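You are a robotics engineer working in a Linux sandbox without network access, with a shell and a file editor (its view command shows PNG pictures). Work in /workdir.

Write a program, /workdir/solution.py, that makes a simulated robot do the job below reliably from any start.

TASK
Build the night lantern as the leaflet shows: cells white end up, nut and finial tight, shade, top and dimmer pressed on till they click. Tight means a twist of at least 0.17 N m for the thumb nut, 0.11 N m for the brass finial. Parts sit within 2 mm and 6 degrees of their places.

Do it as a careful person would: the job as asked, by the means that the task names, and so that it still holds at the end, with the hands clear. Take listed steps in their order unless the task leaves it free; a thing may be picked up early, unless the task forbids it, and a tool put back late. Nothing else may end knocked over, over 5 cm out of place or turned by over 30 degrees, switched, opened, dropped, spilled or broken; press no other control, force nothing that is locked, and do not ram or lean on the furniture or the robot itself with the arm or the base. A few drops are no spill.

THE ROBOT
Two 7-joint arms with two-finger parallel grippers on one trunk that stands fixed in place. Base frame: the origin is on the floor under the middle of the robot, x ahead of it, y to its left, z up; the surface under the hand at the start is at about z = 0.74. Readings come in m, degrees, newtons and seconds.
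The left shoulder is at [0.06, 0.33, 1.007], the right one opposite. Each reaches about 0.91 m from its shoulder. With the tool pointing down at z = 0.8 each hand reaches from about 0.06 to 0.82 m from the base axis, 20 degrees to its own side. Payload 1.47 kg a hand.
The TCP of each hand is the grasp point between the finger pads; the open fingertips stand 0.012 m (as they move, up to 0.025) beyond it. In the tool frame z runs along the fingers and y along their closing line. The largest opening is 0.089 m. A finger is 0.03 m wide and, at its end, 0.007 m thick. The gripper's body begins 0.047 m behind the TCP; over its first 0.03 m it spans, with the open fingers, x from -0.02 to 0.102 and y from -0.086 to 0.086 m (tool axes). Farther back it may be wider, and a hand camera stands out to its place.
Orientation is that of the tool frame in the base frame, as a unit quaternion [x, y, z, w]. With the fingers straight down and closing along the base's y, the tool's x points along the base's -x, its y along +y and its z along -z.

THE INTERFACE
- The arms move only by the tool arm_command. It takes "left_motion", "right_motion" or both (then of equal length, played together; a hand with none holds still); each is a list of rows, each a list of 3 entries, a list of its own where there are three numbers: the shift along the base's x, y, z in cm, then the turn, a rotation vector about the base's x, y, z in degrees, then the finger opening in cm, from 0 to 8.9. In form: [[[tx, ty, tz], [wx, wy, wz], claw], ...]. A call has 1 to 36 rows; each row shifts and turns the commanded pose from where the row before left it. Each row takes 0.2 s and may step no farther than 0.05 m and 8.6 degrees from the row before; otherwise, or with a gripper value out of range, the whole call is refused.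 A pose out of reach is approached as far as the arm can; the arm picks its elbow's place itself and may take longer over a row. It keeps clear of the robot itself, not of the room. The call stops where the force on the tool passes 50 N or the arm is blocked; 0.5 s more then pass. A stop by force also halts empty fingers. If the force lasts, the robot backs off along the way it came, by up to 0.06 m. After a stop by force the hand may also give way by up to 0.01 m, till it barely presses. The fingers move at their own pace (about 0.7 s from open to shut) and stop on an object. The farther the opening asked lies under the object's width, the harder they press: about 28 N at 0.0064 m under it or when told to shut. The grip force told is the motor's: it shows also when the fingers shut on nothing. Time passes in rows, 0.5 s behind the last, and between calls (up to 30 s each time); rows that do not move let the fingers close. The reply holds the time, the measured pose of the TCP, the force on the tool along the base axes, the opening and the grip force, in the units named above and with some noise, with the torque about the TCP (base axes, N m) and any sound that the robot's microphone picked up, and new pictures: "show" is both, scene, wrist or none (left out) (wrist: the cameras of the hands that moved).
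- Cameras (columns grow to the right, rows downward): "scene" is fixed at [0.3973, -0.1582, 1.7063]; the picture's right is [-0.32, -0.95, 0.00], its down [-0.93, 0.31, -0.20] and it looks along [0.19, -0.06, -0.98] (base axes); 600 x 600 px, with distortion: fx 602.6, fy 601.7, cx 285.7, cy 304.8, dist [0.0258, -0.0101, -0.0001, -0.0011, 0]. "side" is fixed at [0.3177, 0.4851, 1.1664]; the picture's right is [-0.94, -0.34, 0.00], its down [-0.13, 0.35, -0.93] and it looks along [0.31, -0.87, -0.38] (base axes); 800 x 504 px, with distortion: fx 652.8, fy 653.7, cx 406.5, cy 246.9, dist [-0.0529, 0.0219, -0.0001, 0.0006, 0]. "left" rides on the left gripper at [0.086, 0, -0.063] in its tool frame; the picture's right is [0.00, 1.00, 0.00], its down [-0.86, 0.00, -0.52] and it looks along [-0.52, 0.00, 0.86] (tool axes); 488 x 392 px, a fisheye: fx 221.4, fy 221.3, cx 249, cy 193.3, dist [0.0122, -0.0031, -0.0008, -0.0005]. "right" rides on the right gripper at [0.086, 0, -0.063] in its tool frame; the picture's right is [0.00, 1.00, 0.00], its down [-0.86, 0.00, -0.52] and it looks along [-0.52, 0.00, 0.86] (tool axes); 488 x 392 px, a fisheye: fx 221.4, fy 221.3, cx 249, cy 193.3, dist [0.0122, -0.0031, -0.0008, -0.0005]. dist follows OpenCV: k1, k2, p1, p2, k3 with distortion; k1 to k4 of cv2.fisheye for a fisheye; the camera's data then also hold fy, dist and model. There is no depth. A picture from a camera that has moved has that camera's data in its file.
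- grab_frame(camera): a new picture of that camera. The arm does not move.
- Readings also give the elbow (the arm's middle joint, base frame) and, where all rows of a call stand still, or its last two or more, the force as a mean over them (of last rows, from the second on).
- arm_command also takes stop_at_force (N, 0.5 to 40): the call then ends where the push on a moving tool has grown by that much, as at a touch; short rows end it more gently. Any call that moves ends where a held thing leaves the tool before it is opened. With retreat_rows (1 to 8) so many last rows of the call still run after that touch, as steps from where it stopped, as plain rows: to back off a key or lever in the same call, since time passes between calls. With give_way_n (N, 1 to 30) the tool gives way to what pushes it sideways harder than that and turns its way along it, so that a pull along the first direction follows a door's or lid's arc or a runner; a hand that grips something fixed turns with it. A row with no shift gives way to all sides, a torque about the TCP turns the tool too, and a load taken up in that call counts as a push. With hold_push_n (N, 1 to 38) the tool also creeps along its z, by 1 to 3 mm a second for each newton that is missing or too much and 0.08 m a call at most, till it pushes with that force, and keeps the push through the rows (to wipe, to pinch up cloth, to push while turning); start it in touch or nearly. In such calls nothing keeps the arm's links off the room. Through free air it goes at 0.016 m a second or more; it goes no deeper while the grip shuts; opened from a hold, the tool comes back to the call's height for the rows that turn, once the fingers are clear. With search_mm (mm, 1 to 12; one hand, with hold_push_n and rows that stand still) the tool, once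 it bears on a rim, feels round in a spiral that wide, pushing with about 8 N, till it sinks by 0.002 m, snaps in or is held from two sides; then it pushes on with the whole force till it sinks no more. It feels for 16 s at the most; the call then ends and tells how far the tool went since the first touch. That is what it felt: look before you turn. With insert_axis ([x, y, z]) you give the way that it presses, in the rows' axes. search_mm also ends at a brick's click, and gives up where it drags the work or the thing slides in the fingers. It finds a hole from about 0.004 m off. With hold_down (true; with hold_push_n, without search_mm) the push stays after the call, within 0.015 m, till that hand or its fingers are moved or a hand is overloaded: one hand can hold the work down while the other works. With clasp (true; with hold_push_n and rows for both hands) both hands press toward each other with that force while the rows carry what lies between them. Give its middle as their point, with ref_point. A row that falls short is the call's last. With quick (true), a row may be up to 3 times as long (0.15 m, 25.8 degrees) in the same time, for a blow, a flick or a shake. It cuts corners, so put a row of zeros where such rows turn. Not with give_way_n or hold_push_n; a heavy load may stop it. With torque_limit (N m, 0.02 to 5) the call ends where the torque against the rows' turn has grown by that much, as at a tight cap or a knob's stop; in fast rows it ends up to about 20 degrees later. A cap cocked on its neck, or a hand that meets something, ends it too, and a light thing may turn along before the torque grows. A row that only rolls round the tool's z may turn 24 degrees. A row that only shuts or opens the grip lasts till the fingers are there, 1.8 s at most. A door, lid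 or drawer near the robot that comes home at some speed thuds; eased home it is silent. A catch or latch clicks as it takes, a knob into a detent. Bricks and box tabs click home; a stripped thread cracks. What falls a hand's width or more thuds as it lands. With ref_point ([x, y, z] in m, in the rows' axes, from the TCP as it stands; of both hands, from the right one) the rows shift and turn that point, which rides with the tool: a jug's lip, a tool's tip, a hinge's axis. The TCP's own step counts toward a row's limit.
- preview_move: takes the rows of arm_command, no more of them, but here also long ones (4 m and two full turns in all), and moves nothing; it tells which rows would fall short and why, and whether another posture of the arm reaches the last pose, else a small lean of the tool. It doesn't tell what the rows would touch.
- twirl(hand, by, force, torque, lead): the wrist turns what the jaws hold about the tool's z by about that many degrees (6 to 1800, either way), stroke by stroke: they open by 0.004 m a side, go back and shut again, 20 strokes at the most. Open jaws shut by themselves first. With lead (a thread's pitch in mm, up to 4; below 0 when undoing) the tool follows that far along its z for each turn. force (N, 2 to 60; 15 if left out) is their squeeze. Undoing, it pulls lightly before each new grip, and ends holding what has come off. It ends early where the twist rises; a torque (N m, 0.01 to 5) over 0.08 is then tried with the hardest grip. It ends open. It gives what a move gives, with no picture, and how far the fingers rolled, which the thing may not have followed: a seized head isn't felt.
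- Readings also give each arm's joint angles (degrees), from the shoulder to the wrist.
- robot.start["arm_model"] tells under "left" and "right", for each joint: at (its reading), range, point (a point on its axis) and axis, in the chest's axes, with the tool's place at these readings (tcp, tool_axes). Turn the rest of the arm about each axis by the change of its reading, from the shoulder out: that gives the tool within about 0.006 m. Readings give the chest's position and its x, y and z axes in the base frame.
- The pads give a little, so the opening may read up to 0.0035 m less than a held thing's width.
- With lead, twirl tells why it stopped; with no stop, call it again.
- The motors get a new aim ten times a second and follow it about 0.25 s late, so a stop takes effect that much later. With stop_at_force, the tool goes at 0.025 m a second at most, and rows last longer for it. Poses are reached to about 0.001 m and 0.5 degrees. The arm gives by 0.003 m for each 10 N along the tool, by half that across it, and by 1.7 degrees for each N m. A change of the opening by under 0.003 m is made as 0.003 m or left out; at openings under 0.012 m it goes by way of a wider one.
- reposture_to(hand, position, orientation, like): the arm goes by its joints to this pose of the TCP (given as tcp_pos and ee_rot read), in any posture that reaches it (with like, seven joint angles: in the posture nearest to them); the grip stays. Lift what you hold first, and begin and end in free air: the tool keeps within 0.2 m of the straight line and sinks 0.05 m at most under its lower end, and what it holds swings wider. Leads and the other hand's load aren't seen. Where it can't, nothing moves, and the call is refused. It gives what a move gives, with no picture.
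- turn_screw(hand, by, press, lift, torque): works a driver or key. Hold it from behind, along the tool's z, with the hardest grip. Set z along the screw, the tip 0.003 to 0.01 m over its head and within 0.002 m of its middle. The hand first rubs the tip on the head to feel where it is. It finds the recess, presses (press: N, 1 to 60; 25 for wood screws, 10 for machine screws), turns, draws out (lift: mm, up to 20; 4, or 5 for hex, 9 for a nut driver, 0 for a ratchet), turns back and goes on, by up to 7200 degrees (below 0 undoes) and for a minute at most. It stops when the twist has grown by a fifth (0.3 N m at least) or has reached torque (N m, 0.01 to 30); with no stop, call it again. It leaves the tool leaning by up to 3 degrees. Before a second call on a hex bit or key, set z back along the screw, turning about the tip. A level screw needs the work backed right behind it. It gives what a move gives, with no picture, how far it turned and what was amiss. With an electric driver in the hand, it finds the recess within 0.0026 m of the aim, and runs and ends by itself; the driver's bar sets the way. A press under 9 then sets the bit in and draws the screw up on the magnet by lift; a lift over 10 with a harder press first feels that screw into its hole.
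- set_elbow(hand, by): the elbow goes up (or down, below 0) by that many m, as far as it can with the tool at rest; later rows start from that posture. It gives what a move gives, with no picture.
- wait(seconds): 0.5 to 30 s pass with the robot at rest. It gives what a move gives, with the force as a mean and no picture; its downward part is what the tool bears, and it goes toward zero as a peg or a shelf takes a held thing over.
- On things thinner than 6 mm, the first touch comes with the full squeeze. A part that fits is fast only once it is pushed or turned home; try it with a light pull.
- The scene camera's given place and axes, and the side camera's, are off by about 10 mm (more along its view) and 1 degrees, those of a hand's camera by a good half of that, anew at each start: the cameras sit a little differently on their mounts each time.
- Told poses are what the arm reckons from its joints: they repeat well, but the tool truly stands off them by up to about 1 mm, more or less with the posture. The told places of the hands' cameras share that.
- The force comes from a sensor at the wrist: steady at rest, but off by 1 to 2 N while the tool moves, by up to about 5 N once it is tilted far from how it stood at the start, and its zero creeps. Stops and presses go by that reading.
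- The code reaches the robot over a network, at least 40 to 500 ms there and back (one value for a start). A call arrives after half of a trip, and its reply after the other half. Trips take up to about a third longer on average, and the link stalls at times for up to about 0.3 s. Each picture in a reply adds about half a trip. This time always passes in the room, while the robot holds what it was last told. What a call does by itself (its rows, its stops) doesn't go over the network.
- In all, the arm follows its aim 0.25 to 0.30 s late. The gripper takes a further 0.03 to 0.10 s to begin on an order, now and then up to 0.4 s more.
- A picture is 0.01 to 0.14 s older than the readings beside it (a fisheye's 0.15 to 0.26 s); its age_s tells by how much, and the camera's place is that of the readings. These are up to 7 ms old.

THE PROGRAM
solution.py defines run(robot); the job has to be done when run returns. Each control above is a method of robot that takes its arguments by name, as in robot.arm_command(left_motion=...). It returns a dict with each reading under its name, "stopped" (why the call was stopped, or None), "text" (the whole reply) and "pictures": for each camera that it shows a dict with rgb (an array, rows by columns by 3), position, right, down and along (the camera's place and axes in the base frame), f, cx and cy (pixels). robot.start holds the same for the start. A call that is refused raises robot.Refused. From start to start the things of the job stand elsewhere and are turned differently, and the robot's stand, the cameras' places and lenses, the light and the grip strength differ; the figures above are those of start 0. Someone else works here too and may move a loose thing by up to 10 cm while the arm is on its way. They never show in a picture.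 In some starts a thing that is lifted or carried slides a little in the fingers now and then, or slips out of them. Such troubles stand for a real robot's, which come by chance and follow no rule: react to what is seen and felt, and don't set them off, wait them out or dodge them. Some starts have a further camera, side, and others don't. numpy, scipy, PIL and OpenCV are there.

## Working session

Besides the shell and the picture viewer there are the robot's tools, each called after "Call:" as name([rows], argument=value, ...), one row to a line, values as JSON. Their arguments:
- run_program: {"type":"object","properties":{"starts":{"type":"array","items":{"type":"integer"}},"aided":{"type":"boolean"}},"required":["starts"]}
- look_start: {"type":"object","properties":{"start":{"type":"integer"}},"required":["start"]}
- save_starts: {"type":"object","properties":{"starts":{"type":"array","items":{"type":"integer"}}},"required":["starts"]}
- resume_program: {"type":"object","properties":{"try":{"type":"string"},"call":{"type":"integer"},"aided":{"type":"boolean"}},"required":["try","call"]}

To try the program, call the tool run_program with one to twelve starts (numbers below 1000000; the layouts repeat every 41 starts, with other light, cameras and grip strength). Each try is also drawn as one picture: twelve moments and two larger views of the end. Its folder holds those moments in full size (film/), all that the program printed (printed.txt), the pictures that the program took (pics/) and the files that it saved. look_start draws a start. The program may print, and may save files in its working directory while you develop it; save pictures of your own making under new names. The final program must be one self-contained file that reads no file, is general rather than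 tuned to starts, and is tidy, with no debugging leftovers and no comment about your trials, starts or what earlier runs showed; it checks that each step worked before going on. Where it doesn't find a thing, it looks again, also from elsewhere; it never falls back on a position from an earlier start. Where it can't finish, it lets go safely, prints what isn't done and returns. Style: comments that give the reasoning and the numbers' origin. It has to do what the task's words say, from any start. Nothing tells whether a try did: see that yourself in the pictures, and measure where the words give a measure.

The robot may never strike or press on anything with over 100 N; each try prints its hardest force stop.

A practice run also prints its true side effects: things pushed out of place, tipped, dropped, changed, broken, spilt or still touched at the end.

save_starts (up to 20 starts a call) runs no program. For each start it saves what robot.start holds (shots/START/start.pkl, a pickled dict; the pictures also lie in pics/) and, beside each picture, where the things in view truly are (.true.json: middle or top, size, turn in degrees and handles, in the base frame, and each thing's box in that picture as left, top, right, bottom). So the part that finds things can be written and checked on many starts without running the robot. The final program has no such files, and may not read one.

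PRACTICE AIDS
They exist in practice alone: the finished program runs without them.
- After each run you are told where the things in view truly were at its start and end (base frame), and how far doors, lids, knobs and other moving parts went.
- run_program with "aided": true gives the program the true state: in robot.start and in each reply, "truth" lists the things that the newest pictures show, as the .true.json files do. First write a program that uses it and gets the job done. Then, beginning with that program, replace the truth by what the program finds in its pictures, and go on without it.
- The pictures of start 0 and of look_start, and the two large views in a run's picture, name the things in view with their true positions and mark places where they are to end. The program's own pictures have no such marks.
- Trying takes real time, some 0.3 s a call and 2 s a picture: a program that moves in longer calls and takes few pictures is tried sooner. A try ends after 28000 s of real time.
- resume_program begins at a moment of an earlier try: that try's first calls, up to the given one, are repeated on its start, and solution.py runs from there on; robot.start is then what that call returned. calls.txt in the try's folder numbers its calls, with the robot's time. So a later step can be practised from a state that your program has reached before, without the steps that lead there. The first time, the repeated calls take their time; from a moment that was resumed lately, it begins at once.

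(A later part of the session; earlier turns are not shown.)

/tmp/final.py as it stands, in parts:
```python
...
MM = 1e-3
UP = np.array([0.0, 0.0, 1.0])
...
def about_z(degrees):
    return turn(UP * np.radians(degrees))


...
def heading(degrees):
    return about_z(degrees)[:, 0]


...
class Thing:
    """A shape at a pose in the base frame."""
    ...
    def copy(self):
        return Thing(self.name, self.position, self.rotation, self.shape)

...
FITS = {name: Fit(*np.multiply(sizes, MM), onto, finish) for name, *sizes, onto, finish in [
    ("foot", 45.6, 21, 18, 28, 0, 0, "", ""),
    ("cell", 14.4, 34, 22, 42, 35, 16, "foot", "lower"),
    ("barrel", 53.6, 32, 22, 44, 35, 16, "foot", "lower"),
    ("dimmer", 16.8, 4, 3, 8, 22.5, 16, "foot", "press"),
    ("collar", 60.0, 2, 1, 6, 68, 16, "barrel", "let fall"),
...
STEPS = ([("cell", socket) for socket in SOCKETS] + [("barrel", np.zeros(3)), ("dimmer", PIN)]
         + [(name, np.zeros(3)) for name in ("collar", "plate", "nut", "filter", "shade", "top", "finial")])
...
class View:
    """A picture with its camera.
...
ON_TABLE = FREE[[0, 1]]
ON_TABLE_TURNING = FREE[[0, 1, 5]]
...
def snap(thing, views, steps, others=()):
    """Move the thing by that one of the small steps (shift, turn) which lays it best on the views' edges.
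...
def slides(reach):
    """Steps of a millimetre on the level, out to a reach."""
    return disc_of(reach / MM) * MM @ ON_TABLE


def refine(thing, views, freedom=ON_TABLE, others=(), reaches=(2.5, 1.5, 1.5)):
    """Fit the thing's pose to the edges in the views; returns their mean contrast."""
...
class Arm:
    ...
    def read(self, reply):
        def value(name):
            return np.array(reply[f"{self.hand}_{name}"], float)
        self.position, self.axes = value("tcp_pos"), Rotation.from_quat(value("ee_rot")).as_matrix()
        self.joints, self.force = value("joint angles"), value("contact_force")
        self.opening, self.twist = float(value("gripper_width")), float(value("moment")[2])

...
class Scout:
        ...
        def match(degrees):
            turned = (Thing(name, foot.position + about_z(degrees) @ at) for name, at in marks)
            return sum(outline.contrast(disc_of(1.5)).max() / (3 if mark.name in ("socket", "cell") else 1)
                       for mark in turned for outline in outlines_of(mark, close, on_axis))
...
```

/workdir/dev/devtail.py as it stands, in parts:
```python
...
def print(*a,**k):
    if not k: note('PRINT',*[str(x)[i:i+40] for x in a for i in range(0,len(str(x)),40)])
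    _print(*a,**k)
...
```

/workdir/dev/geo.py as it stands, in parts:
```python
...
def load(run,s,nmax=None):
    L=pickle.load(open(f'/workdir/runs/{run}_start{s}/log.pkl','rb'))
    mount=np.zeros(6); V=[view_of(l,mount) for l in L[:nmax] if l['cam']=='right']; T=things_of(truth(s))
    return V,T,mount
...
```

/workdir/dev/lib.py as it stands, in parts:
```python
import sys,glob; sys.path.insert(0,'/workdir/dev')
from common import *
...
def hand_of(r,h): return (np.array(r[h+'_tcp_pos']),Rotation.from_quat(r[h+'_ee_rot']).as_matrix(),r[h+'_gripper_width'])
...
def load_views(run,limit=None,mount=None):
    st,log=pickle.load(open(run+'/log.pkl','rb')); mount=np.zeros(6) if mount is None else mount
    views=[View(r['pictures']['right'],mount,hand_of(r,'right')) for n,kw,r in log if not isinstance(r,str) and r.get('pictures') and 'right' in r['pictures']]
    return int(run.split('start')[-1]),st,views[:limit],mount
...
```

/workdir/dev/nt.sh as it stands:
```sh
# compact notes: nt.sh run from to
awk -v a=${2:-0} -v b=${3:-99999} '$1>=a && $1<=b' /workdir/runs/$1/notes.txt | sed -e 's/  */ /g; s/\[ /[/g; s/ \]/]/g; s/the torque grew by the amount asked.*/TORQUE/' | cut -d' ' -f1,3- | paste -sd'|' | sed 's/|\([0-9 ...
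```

```bash
cd /workdir; export OMP_NUM_THREADS=1; cat > /tmp/t20.py <<'E'
import sys; sys.path.insert(0,'/workdir/dev')
from lib import *
import glob,re
rng=np.random.default_rng(0)
for run in sorted(glob.glob('/workdir/runs/03[34]_start*')):
    st,log=pickle.load(open(run+'/log.pkl','rb')); L=open(run+'/notes.txt').read().splitlines()
    nums=lambda s:[float(x) for x in re.findall(r'-?\d+\.?\d*',s)]
    mount=np.array(nums([l for l in L if ' survey ' in l][-1].split('[')[1]))*MM
    f=nums([l for l in L if re.match(r'\d+ \d+ foot \[',l)][-1].split('foot')[1]); pos=np.array(f[:3])*MM; yaw=f[3]
    cur=None; out=[]
    for l in L:
        w=l.split()
        if w[2]=='MOUNT': cur=w[3]
        if w[2]=='sight' and w[3]=='foot':
            d=nums(l.split('foot')[1]); before=pos.copy(); pos=pos+np.r_[d[:2],0]*MM
            if cur in('top','finial','shade'):
                r=log[int(w[0])-1][2]; v=View(r['pictures']['right'],mount,hand_of(r,'right'))
                names=[n for n,_ in STEPS]; k=names.index(cur)
                def lantern(p): return [Thing(n,p+about_z(yaw-3)@at*MM+UP*FITS[n].seat) for n,at in STEPS[:k]]
                near=Thing('foot',before,about_z(yaw-3)); far=near.copy(); o=lantern(before)
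                snap(far,[v],slides(5*MM),o); cn=refine(near,[v],ON_TABLE_TURNING,o); cf=refine(far,[v],ON_TABLE_TURNING,o)
                gs=[]
                for off in (0,3,5):
                    o=lantern(before+heading(rng.uniform(0,360))*off*MM); g=next(t for t in o if t.name==FITS[cur].onto); rest=[t for t in o if t is not g]
                    if off: snap(g,[v],slides(6*MM),rest)
                    c=refine(g,[v],ON_TABLE,rest); gs.append((g.position-before)[:2]/MM)
                out.append(f"{cur} near {(near.position-before)[:2]/MM} {cn:.2f} far {(far.position-before)[:2]/MM} {cf:.2f} guide {np.ptp(gs,axis=0).max():.2f}")
    print(run[-12:],*out,sep=' | ')
E
python3 /tmp/t20.py
```

```text
033_start207 | shade near [-0.12 -0.02] 0.42 far [-0.12 -0.02] 0.42 guide 4.79 | top near [ 0.05 -0.51] 0.32 far [ 0.06 -0.51] 0.32 guide 0.01 | finial near [-0.83  0.47] 0.44 far [-0.83  0.47] 0.43 guide 0.00
033_start209 | shade near [-0.11 -0.12] 0.39 far [-0.11 -0.12] 0.39 guide 0.31 | top near [-0.03 -0.01] 0.37 far [-0.02 -0.01] 0.37 guide 0.05 | finial near [-0.17  0.28] 0.45 far [-0.17  0.28] 0.45 guide 0.02
033_start212 | shade near [-1.17  0.08] 0.43 far [-1.18  0.09] 0.43 guide 0.55 | top near [-0.93 -0.28] 0.40 far [-0.95 -0.31] 0.38 guide 0.02 | finial near [-1.    0.08] 0.47 far [-1.01  0.08] 0.47 guide 0.00
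033_start214 | shade near [0.07 0.1 ] 0.49 far [0.07 0.1 ] 0.49 guide 1.23 | top near [-0.76 -0.39] 0.47 far [-0.76 -0.39] 0.47 guide 0.02 | finial near [0.57 0.54] 0.54 far [0.57 0.55] 0.54 guide 0.01
033_start217 | shade near [-0.4   0.14] 0.49 far [-0.4   0.14] 0.49 guide 0.99 | top near [ 0.27 -0.04] 0.46 far [ 0.27 -0.04] 0.46 guide 0.01 | finial near [-0.98  0.28] 0.48 far [-0.98  0.27] 0.49 guide 0.00
033_start224 | shade near [-0.07 -0.24] 0.37 far [-0.08 -0.24] 0.36 guide 1.61 | top near [-0.36  0.95] 0.42 far [-0.4   1.06] 0.44 guide 0.00 | finial near [-0.12  0.17] 0.48 far [-0.12  0.17] 0.48 guide 0.02
033_start229 | shade near [-0.41  0.14] 0.45 far [-0.41  0.14] 0.45 guide 0.84 | top near [ 0.07 -0.05] 0.46 far [ 0.05 -0.05] 0.46 guide 0.01 | finial near [ 0.12 -0.03] 0.49 far [ 0.13 -0.04] 0.49 guide 0.01
034_start246 | shade near [ 0.15 -0.3 ] 0.41 far [ 0.15 -0.3 ] 0.41 guide 2.69 | top near [-0.23  0.41] 0.40 far [-0.23  0.41] 0.40 guide 0.00 | finial near [ 0.29 -0.13] 0.43 far [ 0.29 -0.13] 0.43 guide 0.01
034_start249 | shade near [0.23 0.36] 0.38 far [0.22 0.36] 0.39 guide 1.82 | top near [0.05 0.32] 0.39 far [0.05 0.32] 0.39 guide 0.02 | finial near [-0.07  0.01] 0.41 far [-0.04 -0.02] 0.41 guide 0.01 | finial near [ 0.01 -0.33] 0.38 far [-2.52  0.23] 0.39 guide 2.70 | finial near [-0.29 -1.01] 0.36 far [-2.82 -0.19] 0.37 guide 2.26
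034_start254 | shade near [ 0.05 -0.03] 0.47 far [ 0.05 -0.03] 0.47 guide 0.98 | top near [-0.04  0.26] 0.48 far [-0.04  0.26] 0.48 guide 0.00 | finial near [0.03 0.3 ] 0.50 far [0.03 0.3 ] 0.50 guide 0.01
034_start256 | shade near [-0.25  0.39] 0.49 far [-0.25  0.39] 0.50 guide 2.09 | top near [ 0.34 -0.24] 0.40 far [ 0.34 -0.24] 0.40 guide 0.01 | finial near [-0.56  0.3 ] 0.49 far [-0.57  0.3 ] 0.49 guide 0.00
034_start259 | shade near [-0.08 -0.3 ] 0.45 far [-0.08 -0.3 ] 0.45 guide 0.14 | top near [0.25 0.62] 0.39 far [0.25 0.62] 0.40 guide 0.01 | finial near [-0.37 -0.42] 0.44 far [-0.37 -0.42] 0.44 guide 0.04
034_start261 | shade near [-0.01 -0.22] 0.37 far [-0.01 -0.22] 0.37 guide 2.37 | top near [0.42 0.02] 0.37 far [0.46 0.04] 0.38 guide 0.01 | finial near [-0.71  0.53] 0.45 far [-0.71  0.53] 0.45 guide 0.01
034_start266 | shade near [-0.01 -0.11] 0.39 far [-0.01 -0.11] 0.39 guide 1.05 | top near [0.14 0.23] 0.40 far [0.16 0.21] 0.40 guide 0.01 | finial near [0.01 0.02] 0.39 far [0.01 0.02] 0.39 guide 0.02
```

```bash
cd /workdir; ls; ls src dev; cat /tmp/ed.py; wc -l src/*
```

```text
dev
pics
runs
seek_0.pkl
shots
solution.py
src
start0
view
dev:
armfit.py
base0.py
build.py
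common.py
devtail.py
drift.py
fake.py
final.py
geo.json
geo.py
geofit.pkl
geofit.py
kin.py
lib.py
logger.py
mkresume.py
mounts.pkl
nt.sh
replay.py
rings.py
sheet.py
short.sh
showlog.py
side.py
t_ik.py
tagsheet.py
x1.py
x10.py
x2.py
x3.py
x4.py
x5.py
x6.py
x7.py
x8.py
x9.py
xhead.py
y1.py
y2.py
y3.py
zoom.py

src:
a_head.py
c2_parts.py
c_shape.py
d_view.py
e_fit.py
f_find.py
g_room.py
h_arm.py
i_motion.py
j_survey.py
k_handle.py
k_helper.py
l_build.py
def sub(f,a,b,n=1):
    f='/workdir/'+f; s=open(f).read(); assert a in s,(f,a); open(f,'w').write(s.replace(a,b,n))
def cut(f,a,b,new):
    f='/workdir/'+f; s=open(f).read(); i=s.index(a); j=s.index(b,i) if b else len(s); open(f,'w').write(s[:i]+new+s[j:])
    69 src/a_head.py
    74 src/c2_parts.py
   149 src/c_shape.py
   179 src/d_view.py
   170 src/e_fit.py
   183 src/f_find.py
   116 src/g_room.py
   136 src/h_arm.py
   280 src/i_motion.py
   215 src/j_survey.py
   194 src/k_handle.py
    52 src/k_helper.py
   388 src/l_build.py
  2205 total
```

```bash
cd /workdir; cat src/i_motion.py
```

```text
class Trouble(Exception):
    """A step did not go as planned."""


class NoWay(Trouble):
    """The arm has no way to a pose; it has touched nothing."""


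class Astray(Trouble):
    """A part is not where it was last seen or held."""


class Dropped(Astray):
    """A part has slipped out of the fingers."""


# Elbow leans to try: the right one inward, off the wall, and the left one outward, off the right arm.
SWIVELS = {"right": (50, 62, 38, 74, 26, 10), "left": (-15, -5, -26, -40)}
CARRY_MARGIN = 0.018  # room kept all round on the way from place to place
WRIST_STOP = 147  # the bearing of the right hand's camera at which the last joint's range ends


class Arm:
    """One arm: its readings, its moves, and the check that they touch nothing."""

    def __init__(self, robot, hand, room):
        self.robot, self.hand, self.room = robot, hand, room
        self.model = Kinematics(robot.start, hand)
        self.mount = np.zeros(6)
        self.other = None
        self.load = None  # what the fingers hold, as a thing in the tool frame
        self.load_width = 0.0
        self.asked = OPEN
        self.retries = 0  # a step that is tried again is tried in another way
        self.read(robot.start)
        # The arm follows its aim in steps of 1 mm and half a degree. Moves are reckoned from
        # the aim, not from the reading, or these errors would add up.
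        self.aim, self.aim_axes = self.position, self.axes

    def read(self, reply):
        def value(name):
            return np.array(reply[f"{self.hand}_{name}"], float)
        self.position, self.axes = value("tcp_pos"), Rotation.from_quat(value("ee_rot")).as_matrix()
        self.joints, self.force = value("joint angles"), value("contact_force")
        self.opening, self.twist = float(value("gripper_width")), float(value("moment")[2])

    def call(self, control, **arguments):
        try:
            reply = getattr(self.robot, control)(**arguments)
        except self.robot.Refused as refusal:
            raise NoWay(f"the {self.hand} arm refused a move: {refusal}")
        self.read(reply)
        heard = reply.get("heard") or ""
        self.room.clicks += heard.count("snap") - heard.count("pop")
        if self.load is not None and self.opening < self.load_width - 6 * MM:
            name, self.load = self.load.name, None
            self.aim, self.aim_axes = self.position, self.axes
            raise Dropped(f"the {name} slipped out of the fingers")
        return reply

    @property
    def side(self):
        return bearing(self.axes[:, 0])

    def carried(self):
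        """The load where it is in the room."""
        load = self.load
        return Thing(load.name, self.position + self.axes @ load.position, self.axes @ load.rotation, load.shape)

    def take_as_load(self, thing):
        place = (thing.position - self.position) @ self.axes
        self.load = Thing(thing.name, place, self.axes.T @ thing.rotation, thing.shape)
        self.load_width = self.opening

    def sides(self):
        """Bearings for the camera, those that need the least turn of the wrist first."""
        return sorted(range(0, 360, 15), key=lambda side: self.wrist_turn(side + 100 * self.retries))

    def wrist_turn(self, side):
        return abs((side - WRIST_STOP) % 360 - (self.side - WRIST_STOP) % 360)

    # Straight moves

    def rows(self, shift=np.zeros(3), swing=np.zeros(3), step=0.04, still=0, **options):
        """Shift (m) and turn (rad) in equal rows, then stand for `still` rows."""
        count = int(np.ceil(max(np.linalg.norm(shift) / step, np.linalg.norm(swing) / 0.14)))
        rows = [[(shift * 100 / count).tolist(), np.degrees(swing / count).tolist(), self.asked * 100]
                for _ in range(count)]
        rows += [[[0, 0, 0], [0, 0, 0], self.asked * 100]] * max(still, 0 if rows else 1)
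        for first in range(0, len(rows), 36):
            reply = self.call("arm_command", **{f"{self.hand}_motion": rows[first:first + 36]}, **options)
            if reply["stopped"]:
                break
        if not reply["stopped"] and not options.keys() & {"hold_push_n", "give_way_n"}:
            self.aim, self.aim_axes = self.aim + shift, turn(swing) @ self.aim_axes
            if np.linalg.norm(self.aim - self.position) > 2.5 * MM:  # a push before had left the true aim elsewhere
                self.aim = self.position
        elif "stop_at_force" in options and not swing.any():  # the aim stays on the line
            self.aim = self.aim + unit(shift) * (unit(shift) @ (self.position - self.aim))
        else:
            self.aim, self.aim_axes = self.position, self.axes
        return reply

    def move(self, position, axes=None, **options):
        swing = np.zeros(3) if axes is None else rotvec_of(axes @ self.aim_axes.T)
        return self.rows(position - self.aim, swing * (np.linalg.norm(swing) > 1e-6), **options)

    def go(self, position, axes=None, **options):
        """A straight move through free air."""
        stopped = self.move(position, axes, **options)["stopped"]
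        if stopped:
            raise Trouble(f"the {self.hand} arm was stopped: {stopped}")

    def roll(self, degrees, step=22.5, **options):
        """Turn about the tool's own z, clockwise as seen from behind; returns the reply and the turn made."""
        count, before = int(np.ceil(abs(degrees) / step)), self.axes
        row = [[0, 0, 0], (self.aim_axes[:, 2] * degrees / count).tolist(), self.asked * 100]
        reply = self.call("arm_command", **{f"{self.hand}_motion": [row] * count}, **options)
        self.aim, self.aim_axes = self.position, self.axes
        return reply, degrees / 2 + wrap(bearing(before.T @ self.axes[:, 0]) - degrees / 2)

    def grip(self, opening, **options):
        self.asked = float(np.clip(opening, 0, OPEN))
        return self.rows(**options)

    def spread(self, opening):
        """Open the empty fingers in the air, a step away from the wall if they need the room."""
        lack = self.room.wall + 0.01 - (hand_skin(opening) @ self.axes[1]).min() - self.position[1]
        if lack > 0:
            self.go(self.aim + [0, lack + 2 * MM, 0])
        if opening != self.asked:
            self.grip(opening)

    def look(self):
        """A picture from the hand at rest; the still row outlasts the camera's delay."""
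        return self.view_in(self.rows(show="wrist"))

    def view_in(self, reply):
        return View(reply["pictures"][self.hand], self.mount, (self.position, self.axes, self.opening))

    # Room to move

    def skin(self, opening):
        """Points on the hand and its load, and in their middle, so that no post is left to stand up inside them."""
        points = [hand_skin(opening), [0, 0, tip_reach(opening)]]
        if self.load is not None:
            points += [self.load.position, self.load.placed(self.load.shape.skin)]
        return np.vstack(points)

    def lack(self, skin):
        """How much higher these points have to be for travel."""
        over_tallest = skin[:, 2].min() - TABLE_Z - self.room.tallest
        return CARRY_MARGIN - min(self.room.headroom(skin, CARRY_MARGIN), over_tallest)

    def above(self, position, axes, opening):
        """The lowest place straight above a pose from which the hand can travel."""
        return position + UP * max(0, self.lack(self.skin(opening) @ axes.T + position) + 2 * MM)

    def spare(self, joints, opening, margin, without=()):
        """How much more than the margin the arm at these joints has to spare (m)."""
        _, _, position, axes = self.model.forward(joints)
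        skin = self.skin(opening) @ axes.T + position
        centres, radii = self.model.balls(joints)
        links = max(margin, 0.02)  # the links' forms are known less well than the hand's
        gaps = [-self.lack(skin) if margin >= CARRY_MARGIN else self.room.headroom(skin, margin, without),
                self.room.headroom(centres - UP * radii[:, None], 0.05, without) - links,
                skin[:, 1].min() - self.room.wall - margin,
                (centres[:, 1] - radii).min() - self.room.wall - links]
        other = self.other
        others, sizes = other.model.balls(other.joints)
        others, sizes = np.vstack([others, other.position - other.axes[:, 2] * 0.06]), np.r_[sizes, 0.11]
        mine, radii = np.vstack([centres, position - axes[:, 2] * 0.06]), np.r_[radii, 0.11]
        apart = np.linalg.norm(mine[:, None] - others, axis=-1) - sizes - radii[:, None] - links
        if apart[-1, -1] < 0:  # the balls round the two hands meet; the hands need not
            distances, _ = KDTree(other.skin(other.opening)).query((skin - other.position) @ other.axes)
            apart[-1, -1] = distances.min() - 0.7 * margin
        return min(*gaps, apart.min())

    def postures(self, position, axes):
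        for swivel in SWIVELS[self.hand]:
            joints = self.model.solve(position, axes, swivel)
            if joints is not None:
                yield joints

    def posture(self, position, axes, margin=CARRY_MARGIN):
        """Joints for a pose with room to spare, or None."""
        return next((q for q in self.postures(position, axes) if self.spare(q, self.asked, margin) >= 0), None)

    def way_down(self, poses, opening, without=(), lift=0.0):
        """The first of the (position, axes) poses that the hand can sink to from above with the most room.

        Returns its number in the list, the place above it (by `lift` at least) and the joints there."""
        hand = [hand_skin(opening) @ axes.T + position for position, axes in poses]
        postures = {}
        for margin in (0.012, 0.008, 0.004):
            for i, (position, axes) in enumerate(poses):
                if self.room.headroom(hand[i], margin, without) < 0 or hand[i][:, 1].min() < self.room.wall + margin:
                    continue
                top = self.above(position + UP * lift, axes, opening)
                if i not in postures:
                    postures[i] = [(q, self.model.follow(q, position, axes, count=4)[-1])
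                                   for q in self.postures(top, axes)]
                for high, low in postures[i]:
                    spares = (self.spare(q, opening, margin, without) for q in (high, low))
                    if self.model.within(low) and min(spares) >= 0:
                        return i, top, high
        raise NoWay("the hand has no room to get down there")

    def roll_room(self, way, opening, without):
        """How far the hand can roll from here in one way (1 or -1), in degrees."""
        joints, degrees = self.joints, 0.0
        while degrees < 315:
            joints = self.model.follow(joints, self.position, self.axes @ about_z(way * (degrees + 22.5)), count=2)[-1]
            if not self.model.within(joints) or self.spare(joints, opening, 0.008, without) < 0:
                break
            degrees += 22.5
        return degrees

    def rise(self):
        """Straight up to the height for travel."""
        for _ in range(2):  # the first move after a push falls short
            top = self.above(self.aim, self.aim_axes, max(self.asked, self.opening))
            if top[2] > self.aim[2] + 2.5 * MM:
                self.go(top)

    def route(self, goal):
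        """Postures through which the arm gets to the goal by turning its joints evenly."""
        def spare(joints):
            return self.spare(joints, max(self.asked, self.opening), CARRY_MARGIN)

        def free(a, b):
            count = 2 + int(np.abs(b - a).max() / 3)
            least = min(0, spare(a), spare(b)) - 1 * MM  # a tight end may be left the way it lies
            way = np.linspace(a, b, count + 1)
            places = np.array([self.model.forward(q)[2] for q in way[::3]] + [self.model.forward(b)[2]])
            chord = np.linspace(places[0], places[-1], 20)
            # The robot refuses a way that swings 0.2 m wide or sinks 0.05 m under its lower end.
            if KDTree(chord).query(places)[0].max() > 0.19 or places[:, 2].min() < chord[:, 2].min() - 0.045:
                return False
            return all(spare(q) >= least for q in way[1:-1])

        if free(self.joints, goal):
            return [goal]
        ends = [self.model.forward(q)[2:] for q in (self.joints, goal)]
        random = np.random.default_rng(self.retries)
        from_here, to_goal = [], []
        for attempt in range(150):
            # Ways by one or two places in between, at first close to the direct one.
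            position, axes = ends[attempt % 2]
            spread = min(0.2, 0.03 + 0.003 * attempt)
            position = position + random.uniform(0, 0.6) * (ends[1 - attempt % 2][0] - position)
            position = position + random.uniform([-1, -0.4, 0], [0.4, 1, 1]) * [1, self.model.inward, 1] * spread
            via = self.posture(position, about_z(random.uniform(-600, 600) * spread) @ axes)
            if via is None:
                continue
            first, last = free(self.joints, via), free(via, goal)
            if first and last:
                return [via, goal]
            for a, b in [(via, q) for q in to_goal[-4:] if first] + [(q, via) for q in from_here[-4:] if last]:
                if free(a, b):
                    return [a, b, goal]
            from_here += [via] * first
            to_goal += [via] * last
        raise NoWay(f"no free way for the {self.hand} arm")

    def travel(self, position, axes, joints=None):
        """Go to a pose by the joints: rows would let the elbow drift toward the wall."""
        joints = self.posture(position, axes) if joints is None else joints
        if joints is None:
            raise NoWay(f"the {self.hand} hand has no room at {position.round(3)}")
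        route = self.route(joints)
        poses = [self.model.forward(q)[2:] for q in route[:-1]] + [(position, axes)]
        for q, (place, tool) in zip(route, poses):
            reply = self.call("reposture_to", hand=self.hand, position=place.tolist(),
                              orientation=Rotation.from_matrix(tool).as_quat().tolist(), like=q.tolist())
            self.aim, self.aim_axes = (self.position, self.axes) if reply["stopped"] else (place, tool)
            if reply["stopped"]:
                raise Trouble(f"the {self.hand} arm was stopped: {reply['stopped']}")
```

```bash
cd /workdir; cat src/j_survey.py
```

```text
# ---- Looking round ----

CAMERA = np.array([0.086, 0.0, -0.063])  # the hand camera in the tool frame, as told
PLAIN_FOOT = Shape(SHAPES["foot"].solids[0])  # without pin and sockets, while its turn is unknown
SEEN = 0.15  # edge contrast of a part that is there: a good fit gives 0.25 to 0.55, bare mat about 0


class Scout:
    """Takes the right hand's camera round the table and keeps the room's map up to date."""

    def __init__(self, arm, first_views):
        self.arm, self.room = arm, arm.room
        self.first_views = first_views
        self.lantern = []  # the foot and what has been put on it
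        self.search = None  # the last tour's colour maps
        self.measured = None  # where the foot stood when its turn was last measured
        self.fallen = set()  # the names of parts that have slipped out of the fingers
        self.guess = UP  # which way a lost part is taken to point where the pictures leave it open
        self.misses = 0  # hunts in a row that have found nothing
        self.room.chart(first_views, doubt=0.015)

    @property
    def foot(self):
        return self.lantern[0]

    @property
    def loose(self):
        return [t for t in self.room.things if t not in self.lantern]

    @property
    def occluders(self):
        return self.room.things + ([self.arm.carried()] if self.arm.load else [])

    def view_from(self, eye, sides, lean=0.0):
        """A picture from `eye` or, where the arm has no room there, from higher up and nearer to the middle."""
        arm = self.arm
        for retreat in np.arange(0, 0.2, 0.015):
            for side in sides:
                axes = tool_axes(side, lean)
                position = eye + retreat * (unit((self.room.middle - eye) * [1, 1, 0]) + UP * 0.6) - axes @ CAMERA
                top = arm.above(position, axes, max(arm.asked, arm.opening))
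                joints = arm.posture(top, axes) if top[2] - position[2] < self.room.tallest else None
                if joints is not None:
                    try:
                        arm.travel(top, axes, joints)
                        return arm.look()
                    except NoWay:
                        continue
        raise NoWay(f"the camera cannot get near {eye.round(2)}")

    def overhead(self, point, side):
        """A picture from straight above: there an error in height does not shift what is seen."""
        return self.view_from(point + UP * 0.115, side + np.array([0, 45, -45, 90, -90, 180]))

    def tour(self, spread):
        """Pictures from all round the kit, looking inward: each spot shows in three or more."""
        middle, views = self.room.middle, []
        self.arm.spread(OPEN)  # shut fingers would hide the middle of each picture
        sides = (180, 225, 270, 315, 0, 45, 90, 118)  # from one side of the wrist's stop to the other
        for side in reversed(sides) if 0 < self.arm.side < WRIST_STOP else sides:
            way = heading(side) / np.abs(heading(side)).max() ** 0.5
            try:
                views.append(self.view_from(middle + way * [0.15, 0.21, 0] * spread + UP * 0.25, [side], lean=15))
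            except NoWay:
                continue
            if not self.lantern:  # the first map grows as the hand goes
                self.room.chart(self.first_views + views, doubt=0.015)
        return views

    def survey(self, names, spread=1.0):
        """Find the lantern and the named loose parts."""
        room, views, first = self.room, self.tour(spread), self.measured is None
        search = Search(room, views)
        marks = [thing for name in ("foot", "barrel", "filter") for thing, _ in search.peaks(name, 1)]
        if not marks or marks[0].name != "foot":
            raise Astray("the foot is not to be seen")
        foot = marks[0]
        foot.shape = PLAIN_FOOT
        if first:
            for slack in (0.02, 0.008, 0):  # the camera's told place is off by up to 15 mm
                calibrate(views, marks, slack)
        snap(foot, views, slides(8 * MM))
        refine(foot, views)
        self.lantern = self.lantern or [Thing("foot", foot.position)]
        self.shift_lantern(foot.position, self.foot.rotation)
        room.chart(views)
        self.search = Search(room, views)
        # From afar, a part that has fallen upside down would pass for a standing one.
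        known = [t for t in self.loose if t.tilt < 5]
        parts = [p for p in self.search.parts(names, self.lantern) if p.name not in self.fallen
                 or any(t.name == p.name and np.linalg.norm(t.position - p.position) < 5 * MM for t in known)]
        room.explain(self.lantern + parts)
        if room.foreign is None and len(parts) == len(names):
            room.foreign = room.heights(6 * MM, without=room.things + room.unsure) > 0
        if first or np.linalg.norm(foot.position - self.measured) > 3 * MM:
            self.measure_foot(views, fit_camera=first)

    def examine(self, name, spot, axis):
        """Look at a spot from three sides; returns the merit of the part's best fit there, and that fit.

        The hand stays back from the spot, on the robot's side, or its shadow would fall on it."""
        away = bearing(spot - self.arm.model.shoulder)
        self.arm.spread(OPEN)
        views = [self.view_from(spot - heading(side) * 0.09 + UP * 0.17, side + np.array([0, 25, -25]), lean=25)
                 for side in sorted(away + np.array([-100, 0, 100]), key=self.arm.wrist_turn)]
        others, size = self.room.things, Thing(name, spot).bound
        low, high = spot - [0.025, 0.025, 0], spot + [0.025, 0.025, 2 * size]
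        leaning = perches(name, spot + UP * size, low, high, views, others)
        merit, part = best_fit(rests(name, spot, views, others), leaning, views, others, axis)
        note("examine", name, part.middle / MM, part.tilt, bearing(part.axis), merit)
        return merit, part

    def hunt(self, name, spots, axis):
        """Find a part that the tour did not show standing, or that was let go with its axis at a slant."""
        fits = []
        for spot in spots:
            try:
                fits.append(self.examine(name, spot, axis))
            except NoWay:
                continue
            if fits[-1][0] > 0.2:  # the part scores 0.16 to 0.4, other things up to 0.11
                break
        merit, part = max(fits, key=lambda fit: fit[0], default=(0, None))
        if merit < max(0.09, 0.14 - 0.02 * self.misses):
            self.misses += 1
            raise Astray(f"the {name} is not to be seen")
        self.misses = 0
        self.room.explain(self.room.things + [part])
        return part

    def shift_lantern(self, position, rotation):
        """Take the foot to be at this pose, with all that is on it."""
        was = self.foot.copy()
        for part in self.lantern:
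            part.position = position + rotation @ was.local(part.position)
            part.rotation = rotation @ was.rotation.T @ part.rotation

    def measure_foot(self, views=(), fit_camera=False):
        """Find how the foot is turned. Looks from three sides also pin down the camera's mount."""
        foot = Thing("foot", self.foot.position, shape=PLAIN_FOOT)
        above = foot.position + UP * max(t.position[2] + t.shape.height - TABLE_Z - 0.04 for t in self.lantern)
        close = [self.overhead(above, side) for side in sorted((210, 330, 90), key=self.arm.wrist_turn)]
        views, on_axis = list(views) + close, [t for t in self.lantern[1:] if t.name not in ("cell", "dimmer")]
        snap(foot, views, slides(3 * MM), self.lantern[1:])
        refine(foot, views, ON_TABLE, self.lantern[1:])
        contrasts = [outline.contrast(disc_of(3)).max() for outline in outlines_of(foot, close, self.lantern[1:])]
        note("foot seen", contrasts)
        if min(contrasts, default=0) < SEEN:
            raise Astray("the foot is not where it was")
        # The sockets tell the turn but for a third of a circle, and the pin tells which third.
        marks = [("pin", PIN * MM + UP * 0.016)] + [("socket", at * MM + UP * 0.0352) for at in SOCKETS]
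        marks += [(t.name, self.foot.local(t.position)) for t in self.lantern[1:] if t not in on_axis]

        def match(degrees):
            turned = (Thing(name, foot.position + about_z(degrees) @ at) for name, at in marks)
            return sum(outline.contrast(disc_of(1.5)).max() / (3 if mark.name in ("socket", "cell") else 1)
                       for mark in turned for outline in outlines_of(mark, close, on_axis))
        foot = Thing("foot", foot.position, about_z(max(range(0, 360, 2), key=match)))
        for _ in range(3 * fit_camera):
            calibrate(views, [foot] + self.loose)
        refine(foot, views, ON_TABLE_TURNING, self.lantern[1:])
        note("foot", foot.position / MM, bearing(foot.rotation[:, 0]))
        self.shift_lantern(foot.position, foot.rotation)
        self.measured = foot.position

    def sight(self, thing, side, point=None):
        """Measure a thing's place anew from above it; returns the picture."""
        point = np.r_[thing.middle[:2], thing.placed(thing.shape.skin)[:, 2].max()] if point is None else point
        for other_side in (side, side + 100):  # from one side the hand's shadow may drown it
            view, seen = self.overhead(point, other_side), thing.copy()
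            others = [t for t in self.occluders if t is not thing]
            snap(seen, [view], slides(5 * MM), others)
            contrast = refine(seen, [view], ON_TABLE_TURNING, others)
            note("sight", thing.name, (seen.position - thing.position)[:2] / MM, contrast)
            if contrast > SEEN:
                if thing is self.foot:
                    self.shift_lantern(seen.position, seen.rotation)
                thing.position, thing.rotation = seen.position, seen.rotation
                return view
        raise Astray(f"the {thing.name} is not where it was")

    def easy(self, places):
        """Where the upright hand can work turned any way, and the left one can hold the top (from the arms' models)."""
        right, left = (level_distance(places, arm.model.shoulder) for arm in (self.arm, self.arm.other))
        return (right > 0.32) & (right < 0.645) & (left < 0.88) & (places[..., 1] > self.room.wall + 0.135)

    def free_spots(self, radius, near, roomy=False):
        """Bare places in easy reach for a thing of this radius: the nearest ones with a finger's room round them.

        Roomy ones also let the hand lean any way: they lie off the lantern and in the middle of the arm's reach."""
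        room = self.room
        bare = cv2.distanceTransform(np.uint8(room.heights(0) == 0), cv2.DIST_L2, 5) * room.CELL - radius
        grid = room.grid()
        usable = self.easy(grid) & (bare > 0.01) & (grid[..., 0] > room.front + radius + 0.03)
        spots, costs = grid[usable], (np.linalg.norm(grid - near, axis=-1) + 10 * np.maximum(0, 0.03 - bare))[usable]
        if roomy:
            apart, reach = level_distance(spots, self.foot.position), level_distance(spots, self.arm.model.shoulder)
            costs += 3 * (np.maximum(0, 0.17 - apart) + np.maximum(0, np.abs(reach - 0.5) - 0.07))
        while len(spots):
            best = spots[np.argmin(costs)]
            yield best
            apart = np.linalg.norm(spots - best, axis=1) > 0.03
            spots, costs = spots[apart], costs[apart]

    def is_bare(self, spot, radius, side):
        """Look whether nothing has been put on a spot."""
        view = self.overhead(spot + UP * 0.04, side)
        points = spot + disc_of(radius / (2 * MM)) * 2 * MM @ np.eye(3)[:2]
        for shift in AROUND * 0.015:  # the load may have slid by that much
            points = points[view.shows(points + shift, self.occluders)]
        coloured = (view.sample(view.tints, view.pixels(points)).max(1) > 0.6).sum() if len(points) else 0
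        note("bare", len(points), coloured)
        return coloured < 15  # a cell's end covers 40 of these points
```

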